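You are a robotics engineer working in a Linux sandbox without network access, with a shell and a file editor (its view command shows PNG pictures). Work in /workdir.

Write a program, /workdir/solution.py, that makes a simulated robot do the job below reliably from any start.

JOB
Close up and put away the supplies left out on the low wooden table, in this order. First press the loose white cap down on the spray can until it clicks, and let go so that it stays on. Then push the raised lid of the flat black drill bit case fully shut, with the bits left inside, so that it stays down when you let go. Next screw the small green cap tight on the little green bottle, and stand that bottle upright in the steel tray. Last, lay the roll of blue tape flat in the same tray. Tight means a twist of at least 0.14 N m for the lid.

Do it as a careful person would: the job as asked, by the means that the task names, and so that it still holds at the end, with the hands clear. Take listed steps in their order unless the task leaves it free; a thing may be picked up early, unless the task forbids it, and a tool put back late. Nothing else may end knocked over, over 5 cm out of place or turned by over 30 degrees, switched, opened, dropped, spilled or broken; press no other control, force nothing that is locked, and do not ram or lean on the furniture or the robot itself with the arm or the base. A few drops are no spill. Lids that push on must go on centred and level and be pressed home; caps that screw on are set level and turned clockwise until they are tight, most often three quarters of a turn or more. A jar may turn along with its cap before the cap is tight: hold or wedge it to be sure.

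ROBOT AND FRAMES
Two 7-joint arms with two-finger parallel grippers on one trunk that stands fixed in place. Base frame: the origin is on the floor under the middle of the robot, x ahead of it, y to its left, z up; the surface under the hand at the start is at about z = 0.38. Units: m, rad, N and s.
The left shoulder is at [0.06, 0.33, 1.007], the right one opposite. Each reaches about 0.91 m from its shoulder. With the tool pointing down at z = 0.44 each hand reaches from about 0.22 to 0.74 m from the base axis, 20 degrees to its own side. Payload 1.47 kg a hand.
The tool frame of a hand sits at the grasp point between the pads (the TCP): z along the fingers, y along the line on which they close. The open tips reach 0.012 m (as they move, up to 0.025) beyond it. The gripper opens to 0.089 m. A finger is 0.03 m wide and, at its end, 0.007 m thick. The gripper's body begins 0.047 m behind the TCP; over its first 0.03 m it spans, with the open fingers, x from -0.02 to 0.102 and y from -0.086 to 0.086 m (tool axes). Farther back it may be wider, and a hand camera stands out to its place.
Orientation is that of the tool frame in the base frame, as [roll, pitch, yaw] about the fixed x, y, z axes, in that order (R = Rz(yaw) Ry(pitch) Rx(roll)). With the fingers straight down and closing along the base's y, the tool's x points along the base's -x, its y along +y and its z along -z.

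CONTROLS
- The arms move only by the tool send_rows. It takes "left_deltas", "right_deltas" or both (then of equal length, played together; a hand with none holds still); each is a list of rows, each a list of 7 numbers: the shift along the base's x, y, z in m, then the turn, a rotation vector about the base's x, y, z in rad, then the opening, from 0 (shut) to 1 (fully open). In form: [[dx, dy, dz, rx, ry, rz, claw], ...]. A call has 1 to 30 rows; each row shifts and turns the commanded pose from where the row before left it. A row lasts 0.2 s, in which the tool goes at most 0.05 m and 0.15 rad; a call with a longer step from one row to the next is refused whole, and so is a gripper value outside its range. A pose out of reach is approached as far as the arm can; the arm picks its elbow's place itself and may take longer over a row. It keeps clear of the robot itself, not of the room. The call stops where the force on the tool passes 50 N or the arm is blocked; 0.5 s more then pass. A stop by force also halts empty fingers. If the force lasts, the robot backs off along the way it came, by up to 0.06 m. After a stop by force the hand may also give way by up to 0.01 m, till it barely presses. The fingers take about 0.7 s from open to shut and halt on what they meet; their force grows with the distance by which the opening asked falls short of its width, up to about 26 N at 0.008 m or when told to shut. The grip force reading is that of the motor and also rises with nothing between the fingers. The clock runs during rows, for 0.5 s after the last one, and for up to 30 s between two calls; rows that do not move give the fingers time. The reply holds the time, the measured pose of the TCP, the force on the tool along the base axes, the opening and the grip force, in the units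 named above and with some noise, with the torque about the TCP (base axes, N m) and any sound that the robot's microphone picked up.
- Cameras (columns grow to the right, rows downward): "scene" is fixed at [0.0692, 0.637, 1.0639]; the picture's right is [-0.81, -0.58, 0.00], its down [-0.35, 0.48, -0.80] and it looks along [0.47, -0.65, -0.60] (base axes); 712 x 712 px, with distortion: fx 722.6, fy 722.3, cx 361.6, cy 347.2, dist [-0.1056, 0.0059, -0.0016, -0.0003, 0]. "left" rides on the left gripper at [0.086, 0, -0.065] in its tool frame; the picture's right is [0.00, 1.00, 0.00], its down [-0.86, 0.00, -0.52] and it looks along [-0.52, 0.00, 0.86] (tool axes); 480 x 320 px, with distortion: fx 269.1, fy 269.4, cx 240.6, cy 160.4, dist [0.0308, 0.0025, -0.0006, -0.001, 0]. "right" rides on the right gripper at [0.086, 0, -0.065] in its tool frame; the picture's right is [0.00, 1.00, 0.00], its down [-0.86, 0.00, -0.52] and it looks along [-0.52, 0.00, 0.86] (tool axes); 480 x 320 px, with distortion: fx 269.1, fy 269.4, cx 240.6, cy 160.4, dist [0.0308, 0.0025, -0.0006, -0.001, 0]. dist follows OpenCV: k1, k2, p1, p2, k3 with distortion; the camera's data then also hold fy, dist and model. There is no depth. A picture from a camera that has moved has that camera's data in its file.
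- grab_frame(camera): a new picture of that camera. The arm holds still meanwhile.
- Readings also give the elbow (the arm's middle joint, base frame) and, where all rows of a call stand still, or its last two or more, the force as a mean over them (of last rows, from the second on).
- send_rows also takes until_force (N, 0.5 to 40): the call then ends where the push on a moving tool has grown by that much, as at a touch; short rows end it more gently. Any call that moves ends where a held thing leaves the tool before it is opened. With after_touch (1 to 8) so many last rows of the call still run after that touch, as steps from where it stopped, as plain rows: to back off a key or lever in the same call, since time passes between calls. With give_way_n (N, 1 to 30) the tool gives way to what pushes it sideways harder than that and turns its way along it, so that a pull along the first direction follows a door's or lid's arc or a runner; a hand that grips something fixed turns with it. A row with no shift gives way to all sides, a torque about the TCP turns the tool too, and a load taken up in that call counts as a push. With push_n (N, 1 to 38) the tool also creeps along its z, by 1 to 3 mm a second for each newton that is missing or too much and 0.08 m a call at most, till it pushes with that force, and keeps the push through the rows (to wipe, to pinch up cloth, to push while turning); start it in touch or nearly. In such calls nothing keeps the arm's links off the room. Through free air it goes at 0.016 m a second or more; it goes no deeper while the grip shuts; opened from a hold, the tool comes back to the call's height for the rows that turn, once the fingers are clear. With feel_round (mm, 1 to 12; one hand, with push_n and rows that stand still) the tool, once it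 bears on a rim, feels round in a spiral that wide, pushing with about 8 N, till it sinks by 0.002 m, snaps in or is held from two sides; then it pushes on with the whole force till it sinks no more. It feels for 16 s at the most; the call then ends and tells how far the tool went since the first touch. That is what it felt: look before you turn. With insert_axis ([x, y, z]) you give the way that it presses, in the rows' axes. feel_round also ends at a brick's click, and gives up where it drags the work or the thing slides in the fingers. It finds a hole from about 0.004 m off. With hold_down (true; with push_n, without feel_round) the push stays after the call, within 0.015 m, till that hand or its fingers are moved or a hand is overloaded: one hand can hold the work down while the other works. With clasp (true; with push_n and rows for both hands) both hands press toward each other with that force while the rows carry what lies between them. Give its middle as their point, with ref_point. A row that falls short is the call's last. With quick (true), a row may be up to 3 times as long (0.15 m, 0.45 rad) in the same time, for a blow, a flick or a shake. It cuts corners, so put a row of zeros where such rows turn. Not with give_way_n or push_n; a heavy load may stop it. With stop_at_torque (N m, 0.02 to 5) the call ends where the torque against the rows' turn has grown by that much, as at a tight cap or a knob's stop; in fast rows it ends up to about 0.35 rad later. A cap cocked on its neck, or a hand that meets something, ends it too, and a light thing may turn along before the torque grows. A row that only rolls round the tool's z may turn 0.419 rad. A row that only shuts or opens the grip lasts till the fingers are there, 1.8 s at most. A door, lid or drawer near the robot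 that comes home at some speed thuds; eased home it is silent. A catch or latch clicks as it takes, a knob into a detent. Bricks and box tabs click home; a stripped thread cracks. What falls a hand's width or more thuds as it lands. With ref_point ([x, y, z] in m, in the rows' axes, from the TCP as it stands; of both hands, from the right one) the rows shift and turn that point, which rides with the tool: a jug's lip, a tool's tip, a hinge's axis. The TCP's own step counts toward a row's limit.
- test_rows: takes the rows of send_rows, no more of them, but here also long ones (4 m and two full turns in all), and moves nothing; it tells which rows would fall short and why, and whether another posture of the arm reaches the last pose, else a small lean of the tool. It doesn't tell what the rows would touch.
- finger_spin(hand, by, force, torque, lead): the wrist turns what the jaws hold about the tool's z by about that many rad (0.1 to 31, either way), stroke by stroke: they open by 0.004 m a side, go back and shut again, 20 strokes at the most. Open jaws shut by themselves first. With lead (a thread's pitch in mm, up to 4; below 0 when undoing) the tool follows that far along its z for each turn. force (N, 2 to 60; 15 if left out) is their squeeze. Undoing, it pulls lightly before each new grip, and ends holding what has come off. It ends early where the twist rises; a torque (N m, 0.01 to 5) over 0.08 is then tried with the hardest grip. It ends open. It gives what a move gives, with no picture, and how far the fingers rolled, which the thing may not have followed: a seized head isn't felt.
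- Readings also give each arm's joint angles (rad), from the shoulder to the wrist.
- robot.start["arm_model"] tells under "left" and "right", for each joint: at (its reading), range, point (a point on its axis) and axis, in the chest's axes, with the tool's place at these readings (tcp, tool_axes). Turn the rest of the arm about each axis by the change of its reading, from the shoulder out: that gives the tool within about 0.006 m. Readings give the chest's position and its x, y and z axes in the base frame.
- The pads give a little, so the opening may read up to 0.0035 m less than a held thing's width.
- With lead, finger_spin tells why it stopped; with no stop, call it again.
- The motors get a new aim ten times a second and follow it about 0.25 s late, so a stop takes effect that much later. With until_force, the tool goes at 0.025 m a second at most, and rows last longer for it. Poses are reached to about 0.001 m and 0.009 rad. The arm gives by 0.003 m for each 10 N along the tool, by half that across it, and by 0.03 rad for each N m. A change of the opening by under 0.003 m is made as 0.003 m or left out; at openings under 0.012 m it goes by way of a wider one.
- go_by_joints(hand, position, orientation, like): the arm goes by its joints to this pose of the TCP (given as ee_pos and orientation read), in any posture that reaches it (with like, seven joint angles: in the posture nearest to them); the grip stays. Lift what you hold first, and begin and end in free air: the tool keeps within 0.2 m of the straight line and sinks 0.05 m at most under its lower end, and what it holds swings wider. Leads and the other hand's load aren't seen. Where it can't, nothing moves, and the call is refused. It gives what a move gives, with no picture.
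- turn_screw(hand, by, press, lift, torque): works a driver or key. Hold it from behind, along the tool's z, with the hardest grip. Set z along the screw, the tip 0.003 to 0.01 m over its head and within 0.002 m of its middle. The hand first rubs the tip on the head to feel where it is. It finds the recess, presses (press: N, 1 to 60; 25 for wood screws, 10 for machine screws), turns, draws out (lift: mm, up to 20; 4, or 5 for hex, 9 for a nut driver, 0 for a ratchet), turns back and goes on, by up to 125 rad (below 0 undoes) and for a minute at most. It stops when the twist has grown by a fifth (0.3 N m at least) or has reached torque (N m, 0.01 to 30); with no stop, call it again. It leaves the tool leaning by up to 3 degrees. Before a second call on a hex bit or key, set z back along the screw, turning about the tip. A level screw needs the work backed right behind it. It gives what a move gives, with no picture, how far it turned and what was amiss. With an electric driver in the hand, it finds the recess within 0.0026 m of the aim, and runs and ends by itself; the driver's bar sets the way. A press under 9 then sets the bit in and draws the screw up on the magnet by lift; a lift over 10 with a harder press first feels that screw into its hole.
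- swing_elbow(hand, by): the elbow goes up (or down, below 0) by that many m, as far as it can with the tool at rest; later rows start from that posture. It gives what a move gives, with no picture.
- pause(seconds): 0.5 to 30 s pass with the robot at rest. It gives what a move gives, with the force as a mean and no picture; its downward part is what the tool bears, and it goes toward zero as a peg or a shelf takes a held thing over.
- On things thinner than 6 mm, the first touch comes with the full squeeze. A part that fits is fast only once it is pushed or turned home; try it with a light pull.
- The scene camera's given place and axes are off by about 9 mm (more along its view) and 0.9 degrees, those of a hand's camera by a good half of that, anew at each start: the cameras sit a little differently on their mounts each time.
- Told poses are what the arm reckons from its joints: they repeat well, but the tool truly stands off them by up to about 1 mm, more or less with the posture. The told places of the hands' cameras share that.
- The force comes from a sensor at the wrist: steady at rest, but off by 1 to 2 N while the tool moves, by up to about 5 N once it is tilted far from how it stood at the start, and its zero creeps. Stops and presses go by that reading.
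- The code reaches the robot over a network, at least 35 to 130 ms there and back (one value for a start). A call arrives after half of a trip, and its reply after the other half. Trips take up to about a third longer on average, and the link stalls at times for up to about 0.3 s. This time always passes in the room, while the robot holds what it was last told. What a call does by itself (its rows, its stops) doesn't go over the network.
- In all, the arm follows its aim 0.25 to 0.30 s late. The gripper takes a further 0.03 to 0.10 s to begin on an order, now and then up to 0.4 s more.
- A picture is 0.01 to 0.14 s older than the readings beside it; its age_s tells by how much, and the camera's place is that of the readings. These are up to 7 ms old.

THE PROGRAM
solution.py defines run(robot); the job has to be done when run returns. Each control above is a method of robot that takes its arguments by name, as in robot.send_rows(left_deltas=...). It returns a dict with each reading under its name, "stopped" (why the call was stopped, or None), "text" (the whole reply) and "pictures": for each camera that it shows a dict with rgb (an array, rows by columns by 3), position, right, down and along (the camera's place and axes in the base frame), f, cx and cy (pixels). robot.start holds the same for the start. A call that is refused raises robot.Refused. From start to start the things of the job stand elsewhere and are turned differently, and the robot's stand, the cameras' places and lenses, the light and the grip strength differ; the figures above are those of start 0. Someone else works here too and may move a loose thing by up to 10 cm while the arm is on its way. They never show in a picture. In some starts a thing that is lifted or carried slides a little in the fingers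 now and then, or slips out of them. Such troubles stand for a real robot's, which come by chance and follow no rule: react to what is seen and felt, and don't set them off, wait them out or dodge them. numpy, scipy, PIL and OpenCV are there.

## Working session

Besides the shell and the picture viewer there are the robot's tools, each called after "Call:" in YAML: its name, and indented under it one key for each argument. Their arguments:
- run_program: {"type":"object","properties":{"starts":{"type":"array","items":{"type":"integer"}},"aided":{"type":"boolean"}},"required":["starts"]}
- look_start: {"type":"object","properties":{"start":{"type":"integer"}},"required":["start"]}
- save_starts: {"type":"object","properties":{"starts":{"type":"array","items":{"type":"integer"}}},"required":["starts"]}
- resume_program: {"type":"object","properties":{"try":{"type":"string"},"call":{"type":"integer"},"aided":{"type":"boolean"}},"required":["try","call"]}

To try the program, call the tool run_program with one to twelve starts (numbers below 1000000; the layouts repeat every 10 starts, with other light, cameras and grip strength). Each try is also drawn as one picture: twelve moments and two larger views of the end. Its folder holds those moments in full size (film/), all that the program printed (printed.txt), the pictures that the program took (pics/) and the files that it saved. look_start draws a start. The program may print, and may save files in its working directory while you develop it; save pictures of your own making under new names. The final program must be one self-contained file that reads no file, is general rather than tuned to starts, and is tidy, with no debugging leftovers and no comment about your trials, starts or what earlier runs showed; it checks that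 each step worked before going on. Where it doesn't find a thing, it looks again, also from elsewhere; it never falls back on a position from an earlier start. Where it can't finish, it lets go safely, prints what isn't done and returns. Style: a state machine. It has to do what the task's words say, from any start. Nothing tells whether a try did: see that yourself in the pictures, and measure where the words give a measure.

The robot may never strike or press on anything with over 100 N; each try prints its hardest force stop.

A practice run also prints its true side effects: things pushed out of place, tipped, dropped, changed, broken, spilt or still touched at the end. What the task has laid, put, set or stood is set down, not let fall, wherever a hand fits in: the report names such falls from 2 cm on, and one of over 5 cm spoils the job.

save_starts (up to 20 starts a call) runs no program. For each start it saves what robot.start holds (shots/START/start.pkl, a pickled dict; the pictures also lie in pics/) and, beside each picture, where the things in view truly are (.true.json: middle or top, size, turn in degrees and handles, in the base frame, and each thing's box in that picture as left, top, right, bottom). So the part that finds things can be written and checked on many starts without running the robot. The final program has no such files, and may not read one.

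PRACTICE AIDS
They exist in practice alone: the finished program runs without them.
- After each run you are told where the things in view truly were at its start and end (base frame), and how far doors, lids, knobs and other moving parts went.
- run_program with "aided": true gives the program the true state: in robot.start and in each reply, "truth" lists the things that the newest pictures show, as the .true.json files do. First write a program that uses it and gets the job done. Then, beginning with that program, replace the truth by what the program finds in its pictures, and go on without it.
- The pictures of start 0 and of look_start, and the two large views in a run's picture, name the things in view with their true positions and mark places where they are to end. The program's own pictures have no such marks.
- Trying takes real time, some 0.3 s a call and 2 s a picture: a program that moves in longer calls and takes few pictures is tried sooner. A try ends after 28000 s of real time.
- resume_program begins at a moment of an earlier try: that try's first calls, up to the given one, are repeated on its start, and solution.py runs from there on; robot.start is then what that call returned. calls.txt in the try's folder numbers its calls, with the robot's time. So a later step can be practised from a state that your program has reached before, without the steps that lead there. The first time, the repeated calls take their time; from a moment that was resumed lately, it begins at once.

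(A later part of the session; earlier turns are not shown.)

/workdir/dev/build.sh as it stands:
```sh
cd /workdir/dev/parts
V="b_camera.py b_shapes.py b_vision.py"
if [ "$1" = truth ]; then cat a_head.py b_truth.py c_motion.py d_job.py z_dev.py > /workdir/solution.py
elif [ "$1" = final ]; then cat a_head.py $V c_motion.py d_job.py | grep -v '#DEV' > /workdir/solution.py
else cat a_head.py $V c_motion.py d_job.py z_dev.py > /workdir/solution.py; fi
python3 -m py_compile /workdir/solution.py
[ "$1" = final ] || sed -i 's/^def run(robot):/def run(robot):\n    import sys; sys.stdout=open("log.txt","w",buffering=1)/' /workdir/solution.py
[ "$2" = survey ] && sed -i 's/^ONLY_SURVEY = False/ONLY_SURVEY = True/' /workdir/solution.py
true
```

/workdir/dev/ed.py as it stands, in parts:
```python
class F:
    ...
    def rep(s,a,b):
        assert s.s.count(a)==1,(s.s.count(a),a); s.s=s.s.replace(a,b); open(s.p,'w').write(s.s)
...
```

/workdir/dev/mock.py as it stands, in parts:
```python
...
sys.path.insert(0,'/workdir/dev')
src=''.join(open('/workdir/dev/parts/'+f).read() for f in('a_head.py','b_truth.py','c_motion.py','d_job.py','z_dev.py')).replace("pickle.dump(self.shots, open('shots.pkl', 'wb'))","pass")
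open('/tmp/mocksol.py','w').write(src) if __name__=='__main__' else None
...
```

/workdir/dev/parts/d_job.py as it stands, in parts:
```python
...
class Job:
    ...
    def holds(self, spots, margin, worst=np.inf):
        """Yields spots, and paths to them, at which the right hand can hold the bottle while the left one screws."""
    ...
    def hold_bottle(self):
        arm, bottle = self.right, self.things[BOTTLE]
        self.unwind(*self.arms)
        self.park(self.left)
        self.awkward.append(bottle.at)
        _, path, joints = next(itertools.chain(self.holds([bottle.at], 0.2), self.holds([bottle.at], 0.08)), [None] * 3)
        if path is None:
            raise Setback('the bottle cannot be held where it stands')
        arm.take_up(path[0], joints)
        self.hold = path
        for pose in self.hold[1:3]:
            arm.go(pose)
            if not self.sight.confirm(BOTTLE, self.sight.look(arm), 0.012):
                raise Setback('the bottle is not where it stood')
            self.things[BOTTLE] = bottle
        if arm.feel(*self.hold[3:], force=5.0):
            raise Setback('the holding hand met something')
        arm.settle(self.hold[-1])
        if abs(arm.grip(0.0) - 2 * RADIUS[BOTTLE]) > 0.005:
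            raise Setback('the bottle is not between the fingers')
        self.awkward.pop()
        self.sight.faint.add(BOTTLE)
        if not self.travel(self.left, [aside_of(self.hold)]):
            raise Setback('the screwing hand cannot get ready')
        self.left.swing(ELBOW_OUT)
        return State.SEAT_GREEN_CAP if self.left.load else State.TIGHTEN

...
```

```bash
cd /workdir/dev; cat parts/b_camera.py parts/b_shapes.py parts/z_dev.py; cat mk.sh
```

```text
# ---------------------------------------------------------------- cameras

EDGE, FINE, COARSE = 0.03, 0.7, 2.0
TINTS = np.float32([[1 / 3, 1 / 3, 1 / 3], [-0.5, 1, -0.5], [-1, 0, 1]])


class View:
    """A hand camera's picture. `mount` says how far that camera truly sits from its told place.

    `tints` holds brightness, greenness and blueness, `edges` the doubled direction of each edge,
    and `clear` the pixels that the fingers leave free.
    """

    def __init__(self, picture, mount, fingers, load=None):
        self.lens = np.array([[picture['f'], 0, picture['cx']], [0, picture['fy'], picture['cy']], [0, 0, 1]])
        self.told = np.array(picture['position']), np.array([picture[k] for k in ('right', 'down', 'along')]).T
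        self.mount, self.sway, self.load = mount, np.zeros(6), load
        rgb, inside = (cv2.undistort(image.astype(np.float32), self.lens, np.array(picture['dist']))
                       for image in (picture['rgb'], np.ones(picture['rgb'].shape[:2])))
        self.rgb = rgb  #DEV
        self.tints = np.log(cv2.GaussianBlur(rgb, (0, 0), 0.7) + 12) @ TINTS.T
        self.clear = cv2.erode(np.float32(inside > 0.99), np.ones((5, 5)), borderValue=0)
        for corners in fingers:
            self.hide(self.clear, corners, 0.0)
        gx, gy = (cv2.Sobel(self.tints, -1, *order, scale=1 / 8) for order in ((1, 0), (0, 1)))
        edges = np.stack([gx * gx - gy * gy, 2 * gx * gy], -1).sum(2) / ((gx * gx + gy * gy).sum(2)[..., None] + EDGE ** 2)
        self.edges = {blur: cv2.GaussianBlur(edges, (0, 0), blur) for blur in (FINE, COARSE)}

    @property
    def eye(self):
        return self.told[0] + self.told[1] @ (self.mount + self.sway)[:3]

    @property
    def axes(self):
        return self.told[1] @ Rotation.from_rotvec((self.mount + self.sway)[3:]).as_matrix()

    def project(self, points):
        scaled = (points - self.eye.astype(points.dtype)) @ (self.axes @ self.lens.T).astype(points.dtype)
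        return np.float32(scaled[..., :2] / np.maximum(scaled[..., 2:], 0.01))

    def hide(self, mask, corners, value):
        """Marks what a convex body with these corners covers."""
        corners = corners[(corners - self.eye) @ self.axes[:, 2] > 0.01]
        if len(corners):
            hull = cv2.convexHull(np.int32(self.project(corners)))
            cv2.fillConvexPoly(mask, hull, value)
            cv2.polylines(mask, [hull], True, value, 4)

    def shift_on_table(self, points):
        """How the points seen on the table move (x, y) with each of the six errors of the camera's place."""
        rays = points - self.eye
        moves = np.concatenate([np.broadcast_to(self.axes.T, (len(rays), 3, 3)), np.cross(self.axes.T, rays[:, None])], 1)
        return np.swapaxes(moves - moves[..., 2:] * (rays / rays[:, 2:])[:, None], 1, 2)[:, :2]


def sample(image, pixels):
    """The picture's values at pixels (an array of any shape); zero outside it."""
    flat = pixels.reshape(-1, 2)
    rows = np.pad(flat, ((0, 1024 - len(flat) % 1024), (0, 0))).reshape(-1, 1024, 2)
    values = cv2.remap(image, rows, None, cv2.INTER_LINEAR)
    return values.reshape(-1, *image.shape[2:])[:len(flat)].reshape(pixels.shape[:-1] + image.shape[2:])


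def table_map(step):
    """Points on the plane of the table top, all over the arms' reach."""
    x, y = np.meshgrid(np.arange(0.1, 0.9, step), np.arange(-0.7, 0.7, step))
    return np.stack([x, y, np.full_like(x, TABLE)], -1).astype(np.float32)


def wall_line(views):
    """The heading and the distance of the wall: it looks bluer than the table that stands against it."""
    offsets, best = np.arange(0.35, 0.95, 0.003), (0.0, None)
    for yaw in np.arange(-1.4, 1.4, 0.01):
        points = np.float32(grid(offsets, np.linspace(-0.6, 0.6, 61), [TABLE]) @ turned(yaw).T).reshape(len(offsets), -1, 3)
        fit = 0.0
        for view in views:
            pixels = view.project(points)
            blue, clear = sample(view.tints, pixels)[..., 2], sample(view.clear, pixels)
            step = 2 * (blue[5:-3] - blue[3:-5]) + blue[8:] - blue[:-8]
            fit = fit + np.sum(np.tanh(step / 0.4) * clear[8:] * clear[:-8], 1)
        best = max(best, (fit.max(), (yaw, offsets[fit.argmax() + 4] + WALL_GAP)), key=lambda item: item[0])
    print('    wall', best)  #DEV
    return best[1] if best[0] > 8 * len(views) else None


def grain_matches(views, wall, reach):
    """Patches of the table top that two views both show: (views, place, shift, how sharply it is told)."""
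    step, half = 0.00125, 14
    points, maps = table_map(step), []
    for view in views:
        pixels = view.project(points)
        grey = sample(view.tints, pixels)[..., 0]
        detail = cv2.GaussianBlur(grey, (0, 0), 1.0) - cv2.GaussianBlur(grey, (0, 0), 3.5)
        detail /= np.sqrt(cv2.GaussianBlur(detail ** 2, (0, 0), 4.0) + 0.01 ** 2)
        usable = (sample(view.clear, pixels) > 0.9) & (apart(points, view.eye) < 1.3 * (view.eye[2] - TABLE))
        usable &= np.abs(points @ heading(wall[0]) - wall[1] + TABLE_DEPTH / 2) < TABLE_DEPTH / 2 + 0.01
        maps.append((detail, cv2.erode(np.uint8(usable), np.ones((2 * half + 7,) * 2), borderValue=0)))
    matches, wide = [], half + reach
    for (a, (first, in_first)), (b, (second, in_second)) in itertools.combinations(enumerate(maps), 2):
        for i, j in wide + 20 * np.argwhere((in_first & in_second)[wide:-wide:20, wide:-wide:20]):
            fit = cv2.matchTemplate(second[i - wide:i + wide, j - wide:j + wide],
                                    first[i - half:i + half, j - half:j + half], cv2.TM_CCOEFF_NORMED)
            row, column = np.unravel_index(fit[1:-1, 1:-1].argmax(), (2 * reach - 1,) * 2)
            top = fit[row:row + 3, column:column + 3]
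            cross = (top[0, 2] + top[2, 0] - top[0, 0] - top[2, 2]) / 4
            bend = [[-np.diff(top[1], 2)[0], cross], [cross, -np.diff(top[:, 1], 2)[0]]]
            if top[1, 1] > 0.6 and top.argmax() == 4 and np.linalg.det(bend) > 0:
                fine = np.linalg.solve(bend, [top[1, 2] - top[1, 0], top[2, 1] - top[0, 1]]) / 2
                shift = step * (np.array([column, row]) + 1 - reach + np.clip(fine, -1, 1))
                matches.append((a, b, points[i, j], shift, np.linalg.cholesky(bend).T / (step * np.sqrt(1.05 - top[1, 1]))))
    return [np.array(column) for column in zip(*matches)]


def calibrate(views, wall):
    """Corrects the cameras' mounts so that the grain of the table top falls together in all views."""
    count = len(views)
    shared = np.kron([[a.mount is b.mount for b in views] for a in views], np.diag([0.003 ** 2] * 3 + [0.006 ** 2] * 3))
    spread = shared + np.kron(np.eye(count), np.diag([0.0004 ** 2] * 3 + [0.0006 ** 2] * 3))
    for reach, scales in ((16, (12, 8, 5, 3, 2, 1, 1)), (5, (2, 1, 0.5, 0.5)), (3, (0.5, 0.5))):
        matches = grain_matches(views, wall, reach)
        if not matches:
            return
        first, second, places, shifts, sharpness = matches
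        slopes = np.zeros((len(places), 2, count, 6))
        for k, view in enumerate(views):
            slopes[:, :, k] = (1.0 * (first == k) - (second == k))[:, None, None] * view.shift_on_table(places)
        slopes = sharpness @ slopes.reshape(len(places), 2, -1)
        errors = np.concatenate([view.mount + view.sway for view in views])
        wanted = (sharpness @ shifts[..., None])[..., 0] + slopes @ errors
        for scale in scales:
            weights = 1 / (1 + np.sum((wanted - slopes @ errors) ** 2, 1) / scale ** 2) ** 2
            weighed = (slopes * weights[:, None, None]).reshape(-1, 6 * count).T / scale ** 2
            errors = np.linalg.solve(weighed @ slopes.reshape(-1, 6 * count) + np.linalg.inv(spread), weighed @ wanted.ravel())
        print('    calibrate', len(places), 'good %.0f' % weights.sum(), 'median %.2f' % np.median(np.linalg.norm(wanted - slopes @ errors, axis=1)))  #DEV
        for view, mount, error in zip(views, (shared @ np.linalg.solve(spread, errors)).reshape(-1, 6), errors.reshape(-1, 6)):
            view.mount[:], view.sway = mount, error - mount


def finger_corners(position, axes, width):
    """The corners of two boxes round each finger, in the base frame."""
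    tip, pad = tip_length(width), width / 2
    boxes = [grid([-0.017, 0.017], [pad - 0.002, pad + 0.011], [tip + 0.002, tip - 0.06]),
             grid([-0.02, 0.02], [pad - 0.002, pad + 0.03], [tip - 0.032, tip - 0.07])]
    return [position + (box * [1, side, 1]) @ axes.T for box in boxes for side in (-1, 1)]


# ---------------------------------------------------------------- shapes

# A paint says how a surface differs from wood in brightness, greenness and blueness.
PLAIN, DARK, LIGHT, GREEN, BLUE = np.float32([[0, 0, 0], [-1, 0, 0], [0.5, 0, 0], [0, 1, 0], [0, 0, 1]])
RING = heading(np.arange(32) * np.pi / 16)
CEILING = 2.0


def lathe(paint, *rings):
    return np.concatenate([radius * RING + height * UP for radius, height in rings]), paint


def slab(paint, x, y, corner, *heights):
    rim = corner * RING + np.sign(RING + 0.01 * np.roll(RING, -8, 0)) * [x - corner, y - corner, 0]
    return np.concatenate([rim + height * UP for height in heights]), paint


def white_cap_shape(cap, foot=0.0):
    """The rounded edge of its top tells how high a lifted cap is, but is too soft to tell how far off it stands."""
    top = (0.0293, foot + 0.051)
    edge = [lathe(PLAIN, top)] if cap.at[2] > TABLE + 0.01 else []
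    return [lathe(PLAIN, (0.0328, foot), (0.0317, foot + 0.048), top), *edge]


def green_cap_shape(_, foot=0.0):
    return [lathe(GREEN, (0.0136, foot), (0.0136, foot + 0.0155)), lathe(GREEN, (0.0136, foot + 0.0155))]


def tape_shape(_):
    return [lathe(BLUE, (0.031, 0.0), (0.031, 0.019)), lathe(BLUE, (0.031, 0.019)), lathe(BLUE, (0.0183, 0.019))]


def can_shape(can):
    body = [lathe(PLAIN, (0.032, 0.0), (0.032, 0.133)), lathe(BLUE, (0.032, 0.133), (0.032, 0.147))]
    dome = [lathe(PLAIN, (0.032, 0.147), (0.0125, 0.166)), lathe(PLAIN, (0.013, 0.167)),
            lathe(PLAIN, (0.008, 0.167), (0.008, 0.177))]
    return body + (white_cap_shape(can, 0.147) if can.closed else dome)


def bottle_shape(bottle):
    body = [lathe(GREEN, (0.021, 0.0), (0.021, 0.0285)), lathe(DARK / 2, (0.021, 0.0285), (0.021, 0.0755)),
            lathe(GREEN, (0.021, 0.0755), (0.021, 0.086), (0.012, 0.11)), lathe(GREEN, (0.0135, 0.1115))]
    neck = [lathe(GREEN, (0.0105, 0.1115), (0.0105, 0.128)), lathe(GREEN + DARK, (0.0095, 0.128))]
    return body + (green_cap_shape(bottle, 0.1155) if bottle.closed else neck)


def case_shape(case):
    hinge, swing = np.multiply(CASE_SIZE, [1, 0, 1]), Rotation.from_euler('y', case.lid)
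    tab = grid([-0.0355, -0.027], [-0.0145, 0.0145], [0.021, 0.024])
    lid, _ = slab(DARK, 0.027, 0.059, 0.002, 0.02, 0.025)
    return [slab(DARK, 0.0275, 0.059, 0.002, 0.0, 0.0195)] + [(hinge + swing.apply(part - hinge), DARK) for part in (tab, lid)]


def tray_shape(_):
    return [slab(LIGHT, 0.0805, 0.0555, 0.0215, 0.0235), slab(DARK / 2, 0.0775, 0.0525, 0.0185, 0.0235)]


SHAPES = {CAN: can_shape, BOTTLE: bottle_shape, CASE: case_shape, TRAY: tray_shape, TAPE: tape_shape,
          GREEN_CAP: green_cap_shape, WHITE_CAP: white_cap_shape}


def parts_of(thing):
    """The thing as convex parts (corners, paint) in the base frame, from the bottom up."""
    turn = Rotation.align_vectors(thing.axis, UP)[0].as_matrix() @ turned(thing.yaw) * [1, thing.squeeze, 1]
    return [(thing.at + corners @ turn.T, paint) for corners, paint in SHAPES[thing.name](thing)]


def outline(view, parts, count):
    """About so many points on the edges that these parts show in a view: places, normals, steps in paint, spacing."""
    hulls = []
    for corners, _ in parts:
        pixels = view.project(corners)
        order = cv2.convexHull(pixels, returnPoints=False)[:, 0]
        order = np.append(order, order[0])
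        sides = np.diff(pixels[order], axis=0)
        way = np.append(0.0, np.cumsum(np.linalg.norm(sides, axis=1)))
        hulls.append((corners[order], pixels[order[:-1]], unit(sides[:, ::-1] * [1, -1]), way))
    spacing, rows = 0.6 * sum(way[-1] for *_, way in hulls) / count + 1e-3, []
    for k, (corners, _, normals, way) in enumerate(hulls):
        at = np.arange(spacing / 2, way[-1], spacing)
        rows.append(np.column_stack([*(np.interp(at, way, column) for column in corners.T),
                                     normals[np.searchsorted(way, at) - 1], np.full(len(at), k)]))
    rows = np.concatenate(rows)
    points, normals, own = rows[:, :3], rows[:, 3:5], rows[:, 5].astype(int)
    pixels, beyond = view.project(points), np.zeros((len(rows), 3))
    shown = np.ones(len(rows), bool)
    for k, (_, corners, sides, _) in enumerate(hulls):
        on, past = ((p @ sides.T - np.sum(corners * sides, 1)).max(1) for p in (pixels, pixels + 2 * normals))
        shown &= (own >= k) | (on > 0.5)
        beyond[(own != k) & (past < 0)] = parts[k][1]
    steps = np.array([paint for _, paint in parts])[own] - beyond
    return np.float32(points[shown]), np.float32(normals[shown]), np.float32(steps[shown]), spacing


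class Matcher:
    """Fits the shape of one thing to the edges in some views, leaving out what other things hide."""

    def __init__(self, views, others, held=False):
        self.views, self.depths = views, []
        parts = sorted((corners for other in others for corners, _ in parts_of(other)), key=lambda c: c[:, 2].max())
        for view in views:
            depth = np.full_like(view.clear, CEILING)
            for corners in parts:
                view.hide(depth, corners, CEILING - corners[:, 2].max() - 0.01)
            for corners, _ in parts_of(view.load) if view.load and not held else ():
                view.hide(depth, corners, 0.0)
            self.depths.append(depth * view.clear)

    def fits(self, thing, shifts, blur, count):
        """For each view: how much of the shifted thing's outline is borne out, how much could be, and its spacing."""
        parts, shifts = parts_of(thing), np.float32(shifts)[:, None]
        for view, depth in zip(self.views, self.depths):
            points, normals, steps, spacing = outline(view, parts, count)
            pixels = view.project(points + shifts)
            shown = sample(depth, pixels) + points[:, 2] > CEILING
            if shown.any():
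                x, y = normals.T
                edges = sample(view.edges[blur], pixels)
                fits = edges[..., 0] * (x * x - y * y) + edges[..., 1] * 2 * x * y
                painted, weights = steps.any(1), np.linalg.norm(steps, axis=1)
                inner, outer = (sample(view.tints, pixels[:, painted] + side * (1 + blur) * normals[painted]) for side in (-1, 1))
                fits[:, painted] += weights[painted] * np.tanh(np.einsum('spc,pc->sp', inner - outer, unit(steps[painted])) / 0.4)
                yield np.sum(fits * shown, 1), shown @ (1 + weights), spacing

    def scores(self, thing, shifts, blur, count):
        """How well the thing fits (at most 1) when shifted by each of these."""
        fit, most = np.zeros(len(shifts)), 0.2 * count * np.sqrt(len(self.views))
        for borne_out, shown, _ in self.fits(thing, shifts, blur, count):
            fit, most = fit + borne_out, most + shown
        return fit / most

    def guesses(self, variants, places, step, count):
        """The best few of these variants of a thing, each at its own one of these places."""
        rows, tiles = [np.zeros((0, 5))], np.floor(places[:, :2] / (24 * step)) @ [1, 1000]
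        for variant, tile in itertools.product(range(len(variants)), np.unique(tiles)):
            near = places[tiles == tile]
            scores = self.scores(replace(variants[variant], at=near.mean(0)), near - near.mean(0), COARSE, 40)
            rows.append(np.column_stack([scores, near, np.full(len(near), variant)]))
        rows, found = np.concatenate(rows), []
        while len(rows) and len(found) < count:
            best = rows[rows[:, 0].argmax()]
            found.append(replace(variants[int(best[4])], at=best[1:4]))
            rows = rows[(apart(rows[:, 1:], best[1:]) > 1.5 * step) | (np.abs(rows[:, 4] - best[4]) > 1)]
        return found

    def refined(self, thing, freedom, blurs=(3.0, 2.0, 1.5, 1.0, 0.8, 0.8)):
        """Draws the thing onto the nearest edges. Each row of `freedom` is a likely shift and turn of it."""
        done, offsets = np.zeros(len(freedom)), np.arange(-9, 9.1, 0.5, dtype=np.float32)
        for blur in blurs:
            parts, square, pull = parts_of(thing), np.eye(len(freedom)), -done
            for view, depth in zip(self.views, self.depths):
                points, normals, steps, _ = outline(view, parts, 160)
                pixels = view.project(points)
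                line = pixels[:, None] + offsets[:, None] * normals[:, None]
                tints = sample(view.tints, line)
                fall = tints[:, :-2] - tints[:, 2:]
                size = np.linalg.norm(fall, axis=-1)
                peaks = (size >= np.roll(size, 1, 1)) & (size > np.roll(size, -1, 1))
                peaks &= sample(depth, line[:, 1:-1]) + points[:, 2:] > CEILING
                agrees = np.einsum('ptc,pc->pt', unit(fall), steps)
                likely = peaks * size ** 2 / (size ** 2 + 4 * EDGE ** 2) * np.exp(agrees - offsets[1:-1] ** 2 / (2 * blur ** 2))
                likely /= likely.sum(1, keepdims=True) + 0.1
                moves = 0.01 * (freedom[:, None, :3] + np.cross(freedom[:, None, 3:], points - thing.at))
                slopes = np.sum((view.project(points + moves) - view.project(np.float64(points))) * normals, -1) / 0.01
                square = square + 0.2 * (slopes * likely.sum(1)) @ slopes.T
                pull = pull + 0.2 * slopes @ (likely @ offsets[1:-1])
            change = 1.3 * np.linalg.solve(square, pull)
            done, (shift, turn) = done + change, np.split(change @ freedom, 2)
            thing = replace(thing, at=thing.at + shift, yaw=thing.yaw + turn[2], axis=Rotation.from_rotvec(turn).apply(thing.axis))
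        return thing

    def score(self, thing):
        return self.scores(thing, np.zeros((1, 3)), FINE, 160)[0]

    def evidence(self, thing):
        """The length of edge that speaks for the thing, less what speaks against it."""
        return sum(spacing * (fit[0] - 0.35 * most[0]) for fit, most, spacing in self.fits(thing, np.zeros((1, 3)), FINE, 240))


STD=('time','left_ee','left_ori','left_con','left_tor','left_ope','left_fin','left_joint ','left_elb','right_ee','right_ori','right_con','right_tor','right_ope','right_fin','right_joint ','right_elb','chest','left joints','right joints')
np.set_printoptions(precision=4, suppress=True, linewidth=200)
def trace(link, control, a):
    l = link.reply; h = a.get('hand') or ('left' if 'left_deltas' in a else 'right')
    extra = [x[:150] for x in l['text'].split('\n') if not x.startswith(STD + ('stops so', 'left_mean', 'right_mean'))]
    R = Rotation.from_euler('xyz', l[h+'_orientation']).as_matrix()
    print('   ', h[0], l['time'], l[h+'_ee_pos'], 'yaw %.2f tilt %.2f' % (np.arctan2(-R[0,1], R[1,1]), np.arccos(-R[2,2])), 'F', l[h+'_contact_force'], 'Tz', l[h+'_torque'][2], 'o', l[h+'_opening'], 'q', np.round(l[h+'_joint angles'], 1).tolist(), *extra)
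ONLY_SURVEY = False
import pickle
SHOTS, TRUE = [], {}
TNAMES = {'spray can': CAN, 'empty oil bottle': BOTTLE, 'insulating tape': TAPE, 'parts tray': TRAY}
def record(sight, arm, r):
    SHOTS.append(dict(cam=arm.side, pic=r['pictures'][arm.side], truth=r.get('truth'), pose=(arm.pose[:3], arm.axes), opening=float(arm.read('opening')), load=arm.load and arm.load.name, held=arm.load and vars(arm.load.held(arm)), tag='', mount=sight.mounts[arm.side].copy(), known={n: dict(vars(t)) for n, t in sight.things.items()}))
    pickle.dump(SHOTS[-1], open('shots.seq', 'ab'))
    print('    look', len(SHOTS) - 1)
    for t in r.get('truth') or []:
        n = (WHITE_CAP if max(t['size']) > 0.04 else GREEN_CAP) if t['name'] == 'lid' else TNAMES.get(t['name'], t['name'])
        if n in RADIUS and n in TRUE and (apart(t['centre'], TRUE[n]['centre']) > 0.004 and not (arm.load and arm.load.name == n) or abs(t['tilt'] - TRUE[n]['tilt']) > 1): print('    truth', n, t['centre'], 'tilt', t['tilt'])
        TRUE[n] = t
def report(sight, views, best, scores, reach):
    t = TRUE.get(best.name)
    print('    SEE', best.name, 'reach', reach, best.at, 'yaw %.2f' % best.yaw * (best.name in (CASE, TRAY)), 'closed' * best.closed, np.round(scores, 2), '' if t is None else 'err %s' % np.round(1000 * (best.at - t['centre'])[:2], 1))
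def report_load(sight, arm, view, seen):
    held = view.load; t = TRUE.get(held.name); R = turned(arm.pose[3])
    print('    HELD', held.name, *(['unseen'] if not seen else ['%.2f' % seen.score, np.round(1000 * (seen.at - held.at) @ R, 1), 'lean %.2f' % (seen.axis @ R[:, 0])]), '' if t is None else 'true %s tilt %s' % (np.round(1000 * (t['centre'] - held.at - UP * t['size'][2] / 2) @ R, 1), t['tilt']))
# mock summary: only runs with something to report
OMP_NUM_THREADS=1 python3 mock.py $1 $2 > /tmp/mk_$1_$2.out 2>&1
grep -c DONE /tmp/mk_$1_$2.out
sed -E 's/ -?[0-9]+\.[0-9]+(r[0-9]+)?//g; s/setback \(note\) swing dev//; s/-?[0-9.]+,,\]//g' /tmp/mk_$1_$2.out | grep -E "FAIL|setback|Error" | cut -c1-220 | head -40
```

```bash
cd /workdir/dev; python3 - <<'E'
from ed import F
f=F('d_job.py')
f.rep("""        self.awkward.append(bottle.at)
        _, path, joints = next(itertools.chain(self.holds([bottle.at], 0.2), self.holds([bottle.at], 0.08)), [None] * 3)
""","""        _, path, joints = next(itertools.chain(self.holds([bottle.at], 0.2), self.holds([bottle.at], 0.08)), [None] * 3)
        self.awkward.append(bottle.at)
""")
E
cat ed.py; grep -n "awkward" parts/d_job.py; sh build.sh vision; cat mock.py | head -220
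```

```text
class F:
    def __init__(s,n): s.p='/workdir/dev/parts/'+n; s.s=open(s.p).read()
    def rep(s,a,b):
        assert s.s.count(a)==1,(s.s.count(a),a); s.s=s.s.replace(a,b); open(s.p,'w').write(s.s)
    def span(s,a,b,new):
        i=s.s.index(a); j=s.s.index(b,i) if b else len(s.s); s.s=s.s[:i]+new+s.s[j:]; open(s.p,'w').write(s.s)
73:        self.awkward = []
520:        cost += sum(10 * (apart(spot, other) < 0.03) for other in self.awkward)
583:        self.awkward.append(bottle.at)
598:        self.awkward.pop()
"""kinematic mock for planner tests"""
import numpy as np, pickle, sys, io, contextlib, copy, time, importlib.util, os
from scipy.spatial.transform import Rotation as Rot
sys.path.insert(0,'/workdir/dev')
src=''.join(open('/workdir/dev/parts/'+f).read() for f in('a_head.py','b_truth.py','c_motion.py','d_job.py','z_dev.py')).replace("pickle.dump(self.shots, open('shots.pkl', 'wb'))","pass")
open('/tmp/mocksol.py','w').write(src) if __name__=='__main__' else None
sys.path.insert(0,'/tmp'); import mocksol as S
from ds import load
A=-0.579; n=np.array([np.cos(A),np.sin(A)]); t=np.array([-n[1],n[0]])
LAY=[load(k) for k in range(10)]
LAY=[(T,{s['cam']:s['pose'] for s in Sh if s['tag']=='start'}) for Sh,T in LAY]
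SIZE={'spray can':(.033,.179),'wcap':(.033,.051),'empty oil bottle':(.022,.128),'gcap':(.014,.016),'insulating tape':(.031,.019)}
class Refused(Exception): pass
def layout(seed):
    rng=np.random.default_rng(seed); T,poses=copy.deepcopy(LAY[seed%10])
    if seed<10: return T,poses
    piv=np.array(T['drill bit case lid']['pivot'][:2]); wall=0.614+(piv-[0.538,0.06])@n
    def put(nm,s,d): T[nm]['centre'][:2]=list(n*(wall-d)+t*(piv@t+s))
    def ok():
        r=S.Room(); sg=S.Sight.__new__(S.Sight); sg.room=r; sg.T={}; sg.first=False; sg.rng=np.random.default_rng(0); sg.note(list(T.values())); sg.survey([])
        for nm in (S.CAN,S.WHITE_CAP,S.BOTTLE,S.GREEN_CAP,S.TAPE):
            p=r.things[nm].at
            if r.free_radius(p[None],[nm])[0]<S.RADIUS[nm]+0.015: return False
            if not(0.055<wall-p[:2]@n<0.40 and (p[:2]-piv)@t<0.23): return False
        tr=r.things[S.TRAY]; pts=tr.at+S.grid([-.08,-.04,0,.04,.08],[-.055,0,.055],[0])@S.turned(tr.yaw).T
        return r.free_radius(pts,[S.TRAY]).min()>-0.012 and min(b.distance(pts+[0,0,.01]).min() for b in S.blocks_of(r.things[S.CASE]))>0.01 and 0.1<wall-tr.at[:2]@n<0.40
    T0=copy.deepcopy(T)
    while True:
        T.update(copy.deepcopy(T0))
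        if seed%20<10:
            put('spray can',rng.uniform(-.43,-.03),rng.uniform(.06,.21)); put('empty oil bottle',rng.uniform(.03,.23),rng.uniform(.06,.17))
            put('insulating tape',rng.uniform(-.08,.06),rng.uniform(.29,.39)); put('parts tray',rng.uniform(-.23,-.1),rng.uniform(.19,.39)); T['parts tray']['yaw']=rng.uniform(-180,180)
        else:
            nm=rng.choice(list(SIZE)+['parts tray']); a=rng.uniform(0,6.28); T[nm]['centre'][:2]=list(np.array(T[nm]['centre'][:2])+rng.uniform(.04,.1)*np.array([np.cos(a),np.sin(a)]))
        with contextlib.redirect_stdout(io.StringIO()):
            if ok(): return T,poses
class Mock:
    Refused=Refused
    def __init__(s,seed):
        s.T,poses=layout(seed); s.cmd={h:[np.array(poses[h][0]),poses[h][1]] for h in('left','right')}; s.open={h:.0888 for h in s.cmd}; s.held={h:None for h in s.cmd}; s.t=0; s.calls=0
        s.model=pickle.load(open(f'/workdir/shots/{seed%10}/start.pkl','rb'))['arm_model']; s.chain={h:S.Chain(h,s.model[h],[0,0,1.007]) for h in s.cmd}; s.q={h:s.chain[h].rest.copy() for h in s.cmd}; s.cmd={h:[s.chain[h].tcp,np.diag([-1,1,-1.])] for h in s.cmd}
        s.cap0=LAY[seed%10][0]['gcap']['centre']; s.scoot=(9,0); s.armgap=9
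        s.thread=0; s.twist=0; s.F={h:0 for h in s.cmd}; s.pen={h:0 for h in s.cmd}; s.snapped=False
        s.start=s.reply(); s.start['truth']=s.truth(); s.start['pictures']={}; s.start['arm_model']=s.model; s.start['chest position']=[0,0,1.007]
    def truth(s): return copy.deepcopy(list(s.T.values()))
    def reply(s,text='',stopped=None):
        r=dict(text=text,stopped=stopped,time=round(s.t,1))
        for h,(p,R) in s.cmd.items():
            r.update({h+'_ee_pos':(p+[0,0,s.pen[h]]).round(4).tolist(),h+'_orientation':Rot.from_matrix(R).as_euler('xyz').round(3).tolist(),h+'_contact_force':[0,0,s.pen[h]*1700],h+'_torque':[0,0,s.twist],h+'_opening':s.open[h],h+'_joint angles':s.q[h].round(3).tolist()})
        return r
    def grab_frame(s,camera): return dict(pictures={camera:None},truth=s.truth())
    def go_by_joints(s,hand,position,orientation,like):
        c=s.chain[hand]; P=np.array([c.forward(q)[0] for q in np.linspace(s.q[hand],like,15)]); line=np.linspace(P[0],P[-1],40)
        dev=np.linalg.norm(P[:,None]-line,axis=-1).min(1).max(); sink=min(P[0,2],P[-1,2])-P[:,2].min(); print('  BYJ %.3f %.3f'%(dev,sink))
        assert np.linalg.norm(P[-1]-position)<.003 and np.abs(c.forward(np.array(like))[1]-Rot.from_euler('xyz',orientation).as_matrix()).max()<.01
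        if dev>0.19 or sink>0.045: print('  setback (note) joints dev %.3f sink %.3f'%(dev,sink))
        s.q[hand]=np.array(like); s.cmd[hand]=[np.array(position),Rot.from_euler('xyz',orientation).as_matrix()]; s.t+=2; return s.reply()
    def test_rows(s,**k): return dict(text='ok')
    def foot(s,nm): return np.array([*s.T[nm]['centre'][:2],s.T[nm]['foot_top_z'][0]])
    def setfoot(s,nm,f):
        H=SIZE[nm][1]; s.T[nm]['centre']=[f[0],f[1],f[2]+H/2]; s.T[nm]['foot_top_z']=[f[2],f[2]+H]
    def support(s,nm,f):
        if nm=='wcap' and S.apart(f,s.foot('spray can'))<.01: return .527
        if nm=='gcap' and S.apart(f,s.foot('empty oil bottle'))<.01: return .498
        return .384 if S.apart(f,s.T['parts tray']['centre'])<.06 else .38
    def send_rows(s,until_force=None,stop_at_torque=None,push_n=None,feel_round=None,**k):
        (key,rows),=k.items(); h=key[:-7]; s.calls+=1; s.t+=.5; text=''
        for r in rows:
            assert np.linalg.norm(r[:3])<=.05 and np.linalg.norm(r[3:6])<=.15 and 0<=r[6]<=1,r
            s.t+=.2; p,R=s.cmd[h]; p=p+r[:3]; R=Rot.from_rotvec(r[3:6]).as_matrix()@R; s.cmd[h]=[p,R]; w=r[6]*.0888
            c=s.chain[h]
            for fr in (.25,.33,.5,1,1):
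                x,Q,P,A=c.forward(s.q[h]); e=np.append(p-x,.3*Rot.from_matrix(R@Q.T).as_rotvec())*fr; J=np.hstack([np.cross(A,x-P),.3*A])
                s.q[h]=s.q[h]+J@np.linalg.solve(J.T@J+1e-4*np.eye(6),e)
            if h=='left':
                cap=s.cap0; L=c.links(s.q[h]); g=S.Block(np.array([cap[0]-.22,cap[1]+.31+.3,.41]),(.13,.3,.41)).distance(L).min()-.052
                if g<s.scoot[0]: s.scoot=(g,s.t)
            if s.held['right'] and s.held['right'][0]=='empty oil bottle' and h=='left':
                s.armgap=min(s.armgap,S.link_gap(c.links(s.q[h]),s.chain['right'].links(s.q['right'])))
            if c.margins(s.q[h]).min()<0: print('  LIMIT setback',h,s.q[h]); s.q[h]=np.clip(s.q[h],*c.limits)
            if s.held[h] and w>s.open[h]: s.held[h]=None; s.twist=0
            if not s.held[h]:
                s.open[h]=w
                if w==0:
                    for nm,(rad,H) in SIZE.items():
                        f=s.foot(nm); tip=p+.018*R[:,2]
                        if S.apart(tip,f)<.012 and f[2]<tip[2]<f[2]+H:
                            s.held[h]=(nm,(f-p)@R); s.open[h]=.022 if nm=='empty oil bottle' and tip[2]-f[2]>.1 else 2*rad
                            if nm=='empty oil bottle' and tip[2]-f[2]>.1 and s.thread>0: s.open[h]=.028
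                            if nm=='empty oil bottle' or nm=='gcap' and s.thread>0 and s.held['right']: 
                                if s.thread>0 and h=='left' and s.held['right']: continue
                            if nm=='gcap' and s.thread>0 and (h=='right' or not s.held['right']): s.held[h]=('empty oil bottle',(s.foot('empty oil bottle')-p)@R)
                    if s.held['right'] and h=='left' and S.apart(p,s.foot('gcap'))<.005 and s.foot('gcap')[2]>.49: s.held[h]=('gcap',(s.foot('gcap')-p)@R); s.open[h]=.028
            pen=0
            if s.held[h]:
                nm,off=s.held[h]; f=p+R@off; z=s.support(nm,f); pen=max(0,z-f[2]); f[2]+=pen
                if nm=='gcap' and z>.49 and f[2]<.5 and r[5]<-.02:
                    s.thread-=r[5]; s.twist=max(0,(s.thread-4.1)*.4); pen=0
                    if stop_at_torque and s.twist>stop_at_torque: return s.reply('stopped','torque')
                if nm=='empty oil bottle' and s.thread>0: s.setfoot('gcap',f+[0,0,.116])
                s.setfoot(nm,f)
                if nm=='wcap' and z>.5 and pen>.007 and not s.snapped: s.snapped=True; text='heard: snap'
            elif w==0 and S.apart(p,s.T['drill bit case']['centre'])<.065:
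                low=p[2]+.0243*R[2,2]-.015*abs(R[2,0]); pen=max(0,.4055-low)
                if pen: s.T['drill bit case lid']['now']=0
            s.pen[h]=pen
            if pen and until_force: s.cmd[h][0]=p+[0,0,pen]; s.pen[h]=0; return s.reply('stopped',"row's line")
        return s.reply(text)
def one(seed):
    o=io.StringIO(); t0=time.process_time()
    with contextlib.redirect_stdout(o):
        m=Mock(seed)
        try: S.run(m)
        except BaseException:
            import traceback; print(traceback.format_exc())
    txt=o.getvalue(); open(f'/tmp/mock{seed}.txt','w').write(txt)
    L=txt.split('\n'); costs=[]
    return f"{seed} {'DONE' if 'job is done' in txt else 'FAIL'} t={m.t:.0f} scoot={1000*m.scoot[0]:.0f}@{m.scoot[1]:.0f} arms={1000*m.armgap:.0f} calls={m.calls} cpu={time.process_time()-t0:.0f} {' '.join(costs)} "+' | '.join(l.strip() for l in L if 'setback' in l)[:200]+(txt[-500:] if 'Traceback' in txt else '')
if __name__=='__main__':
    from multiprocessing import Pool
    with Pool(2) as p:
        for r in p.imap(one,range(int(sys.argv[1]),int(sys.argv[2]))): print(r,flush=True)
```

```bash
cd /workdir/dev; nohup sh mk.sh 10 130 > /tmp/mk_sum.txt 2>&1 &
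sleep 1
```

```text
(no output)
```

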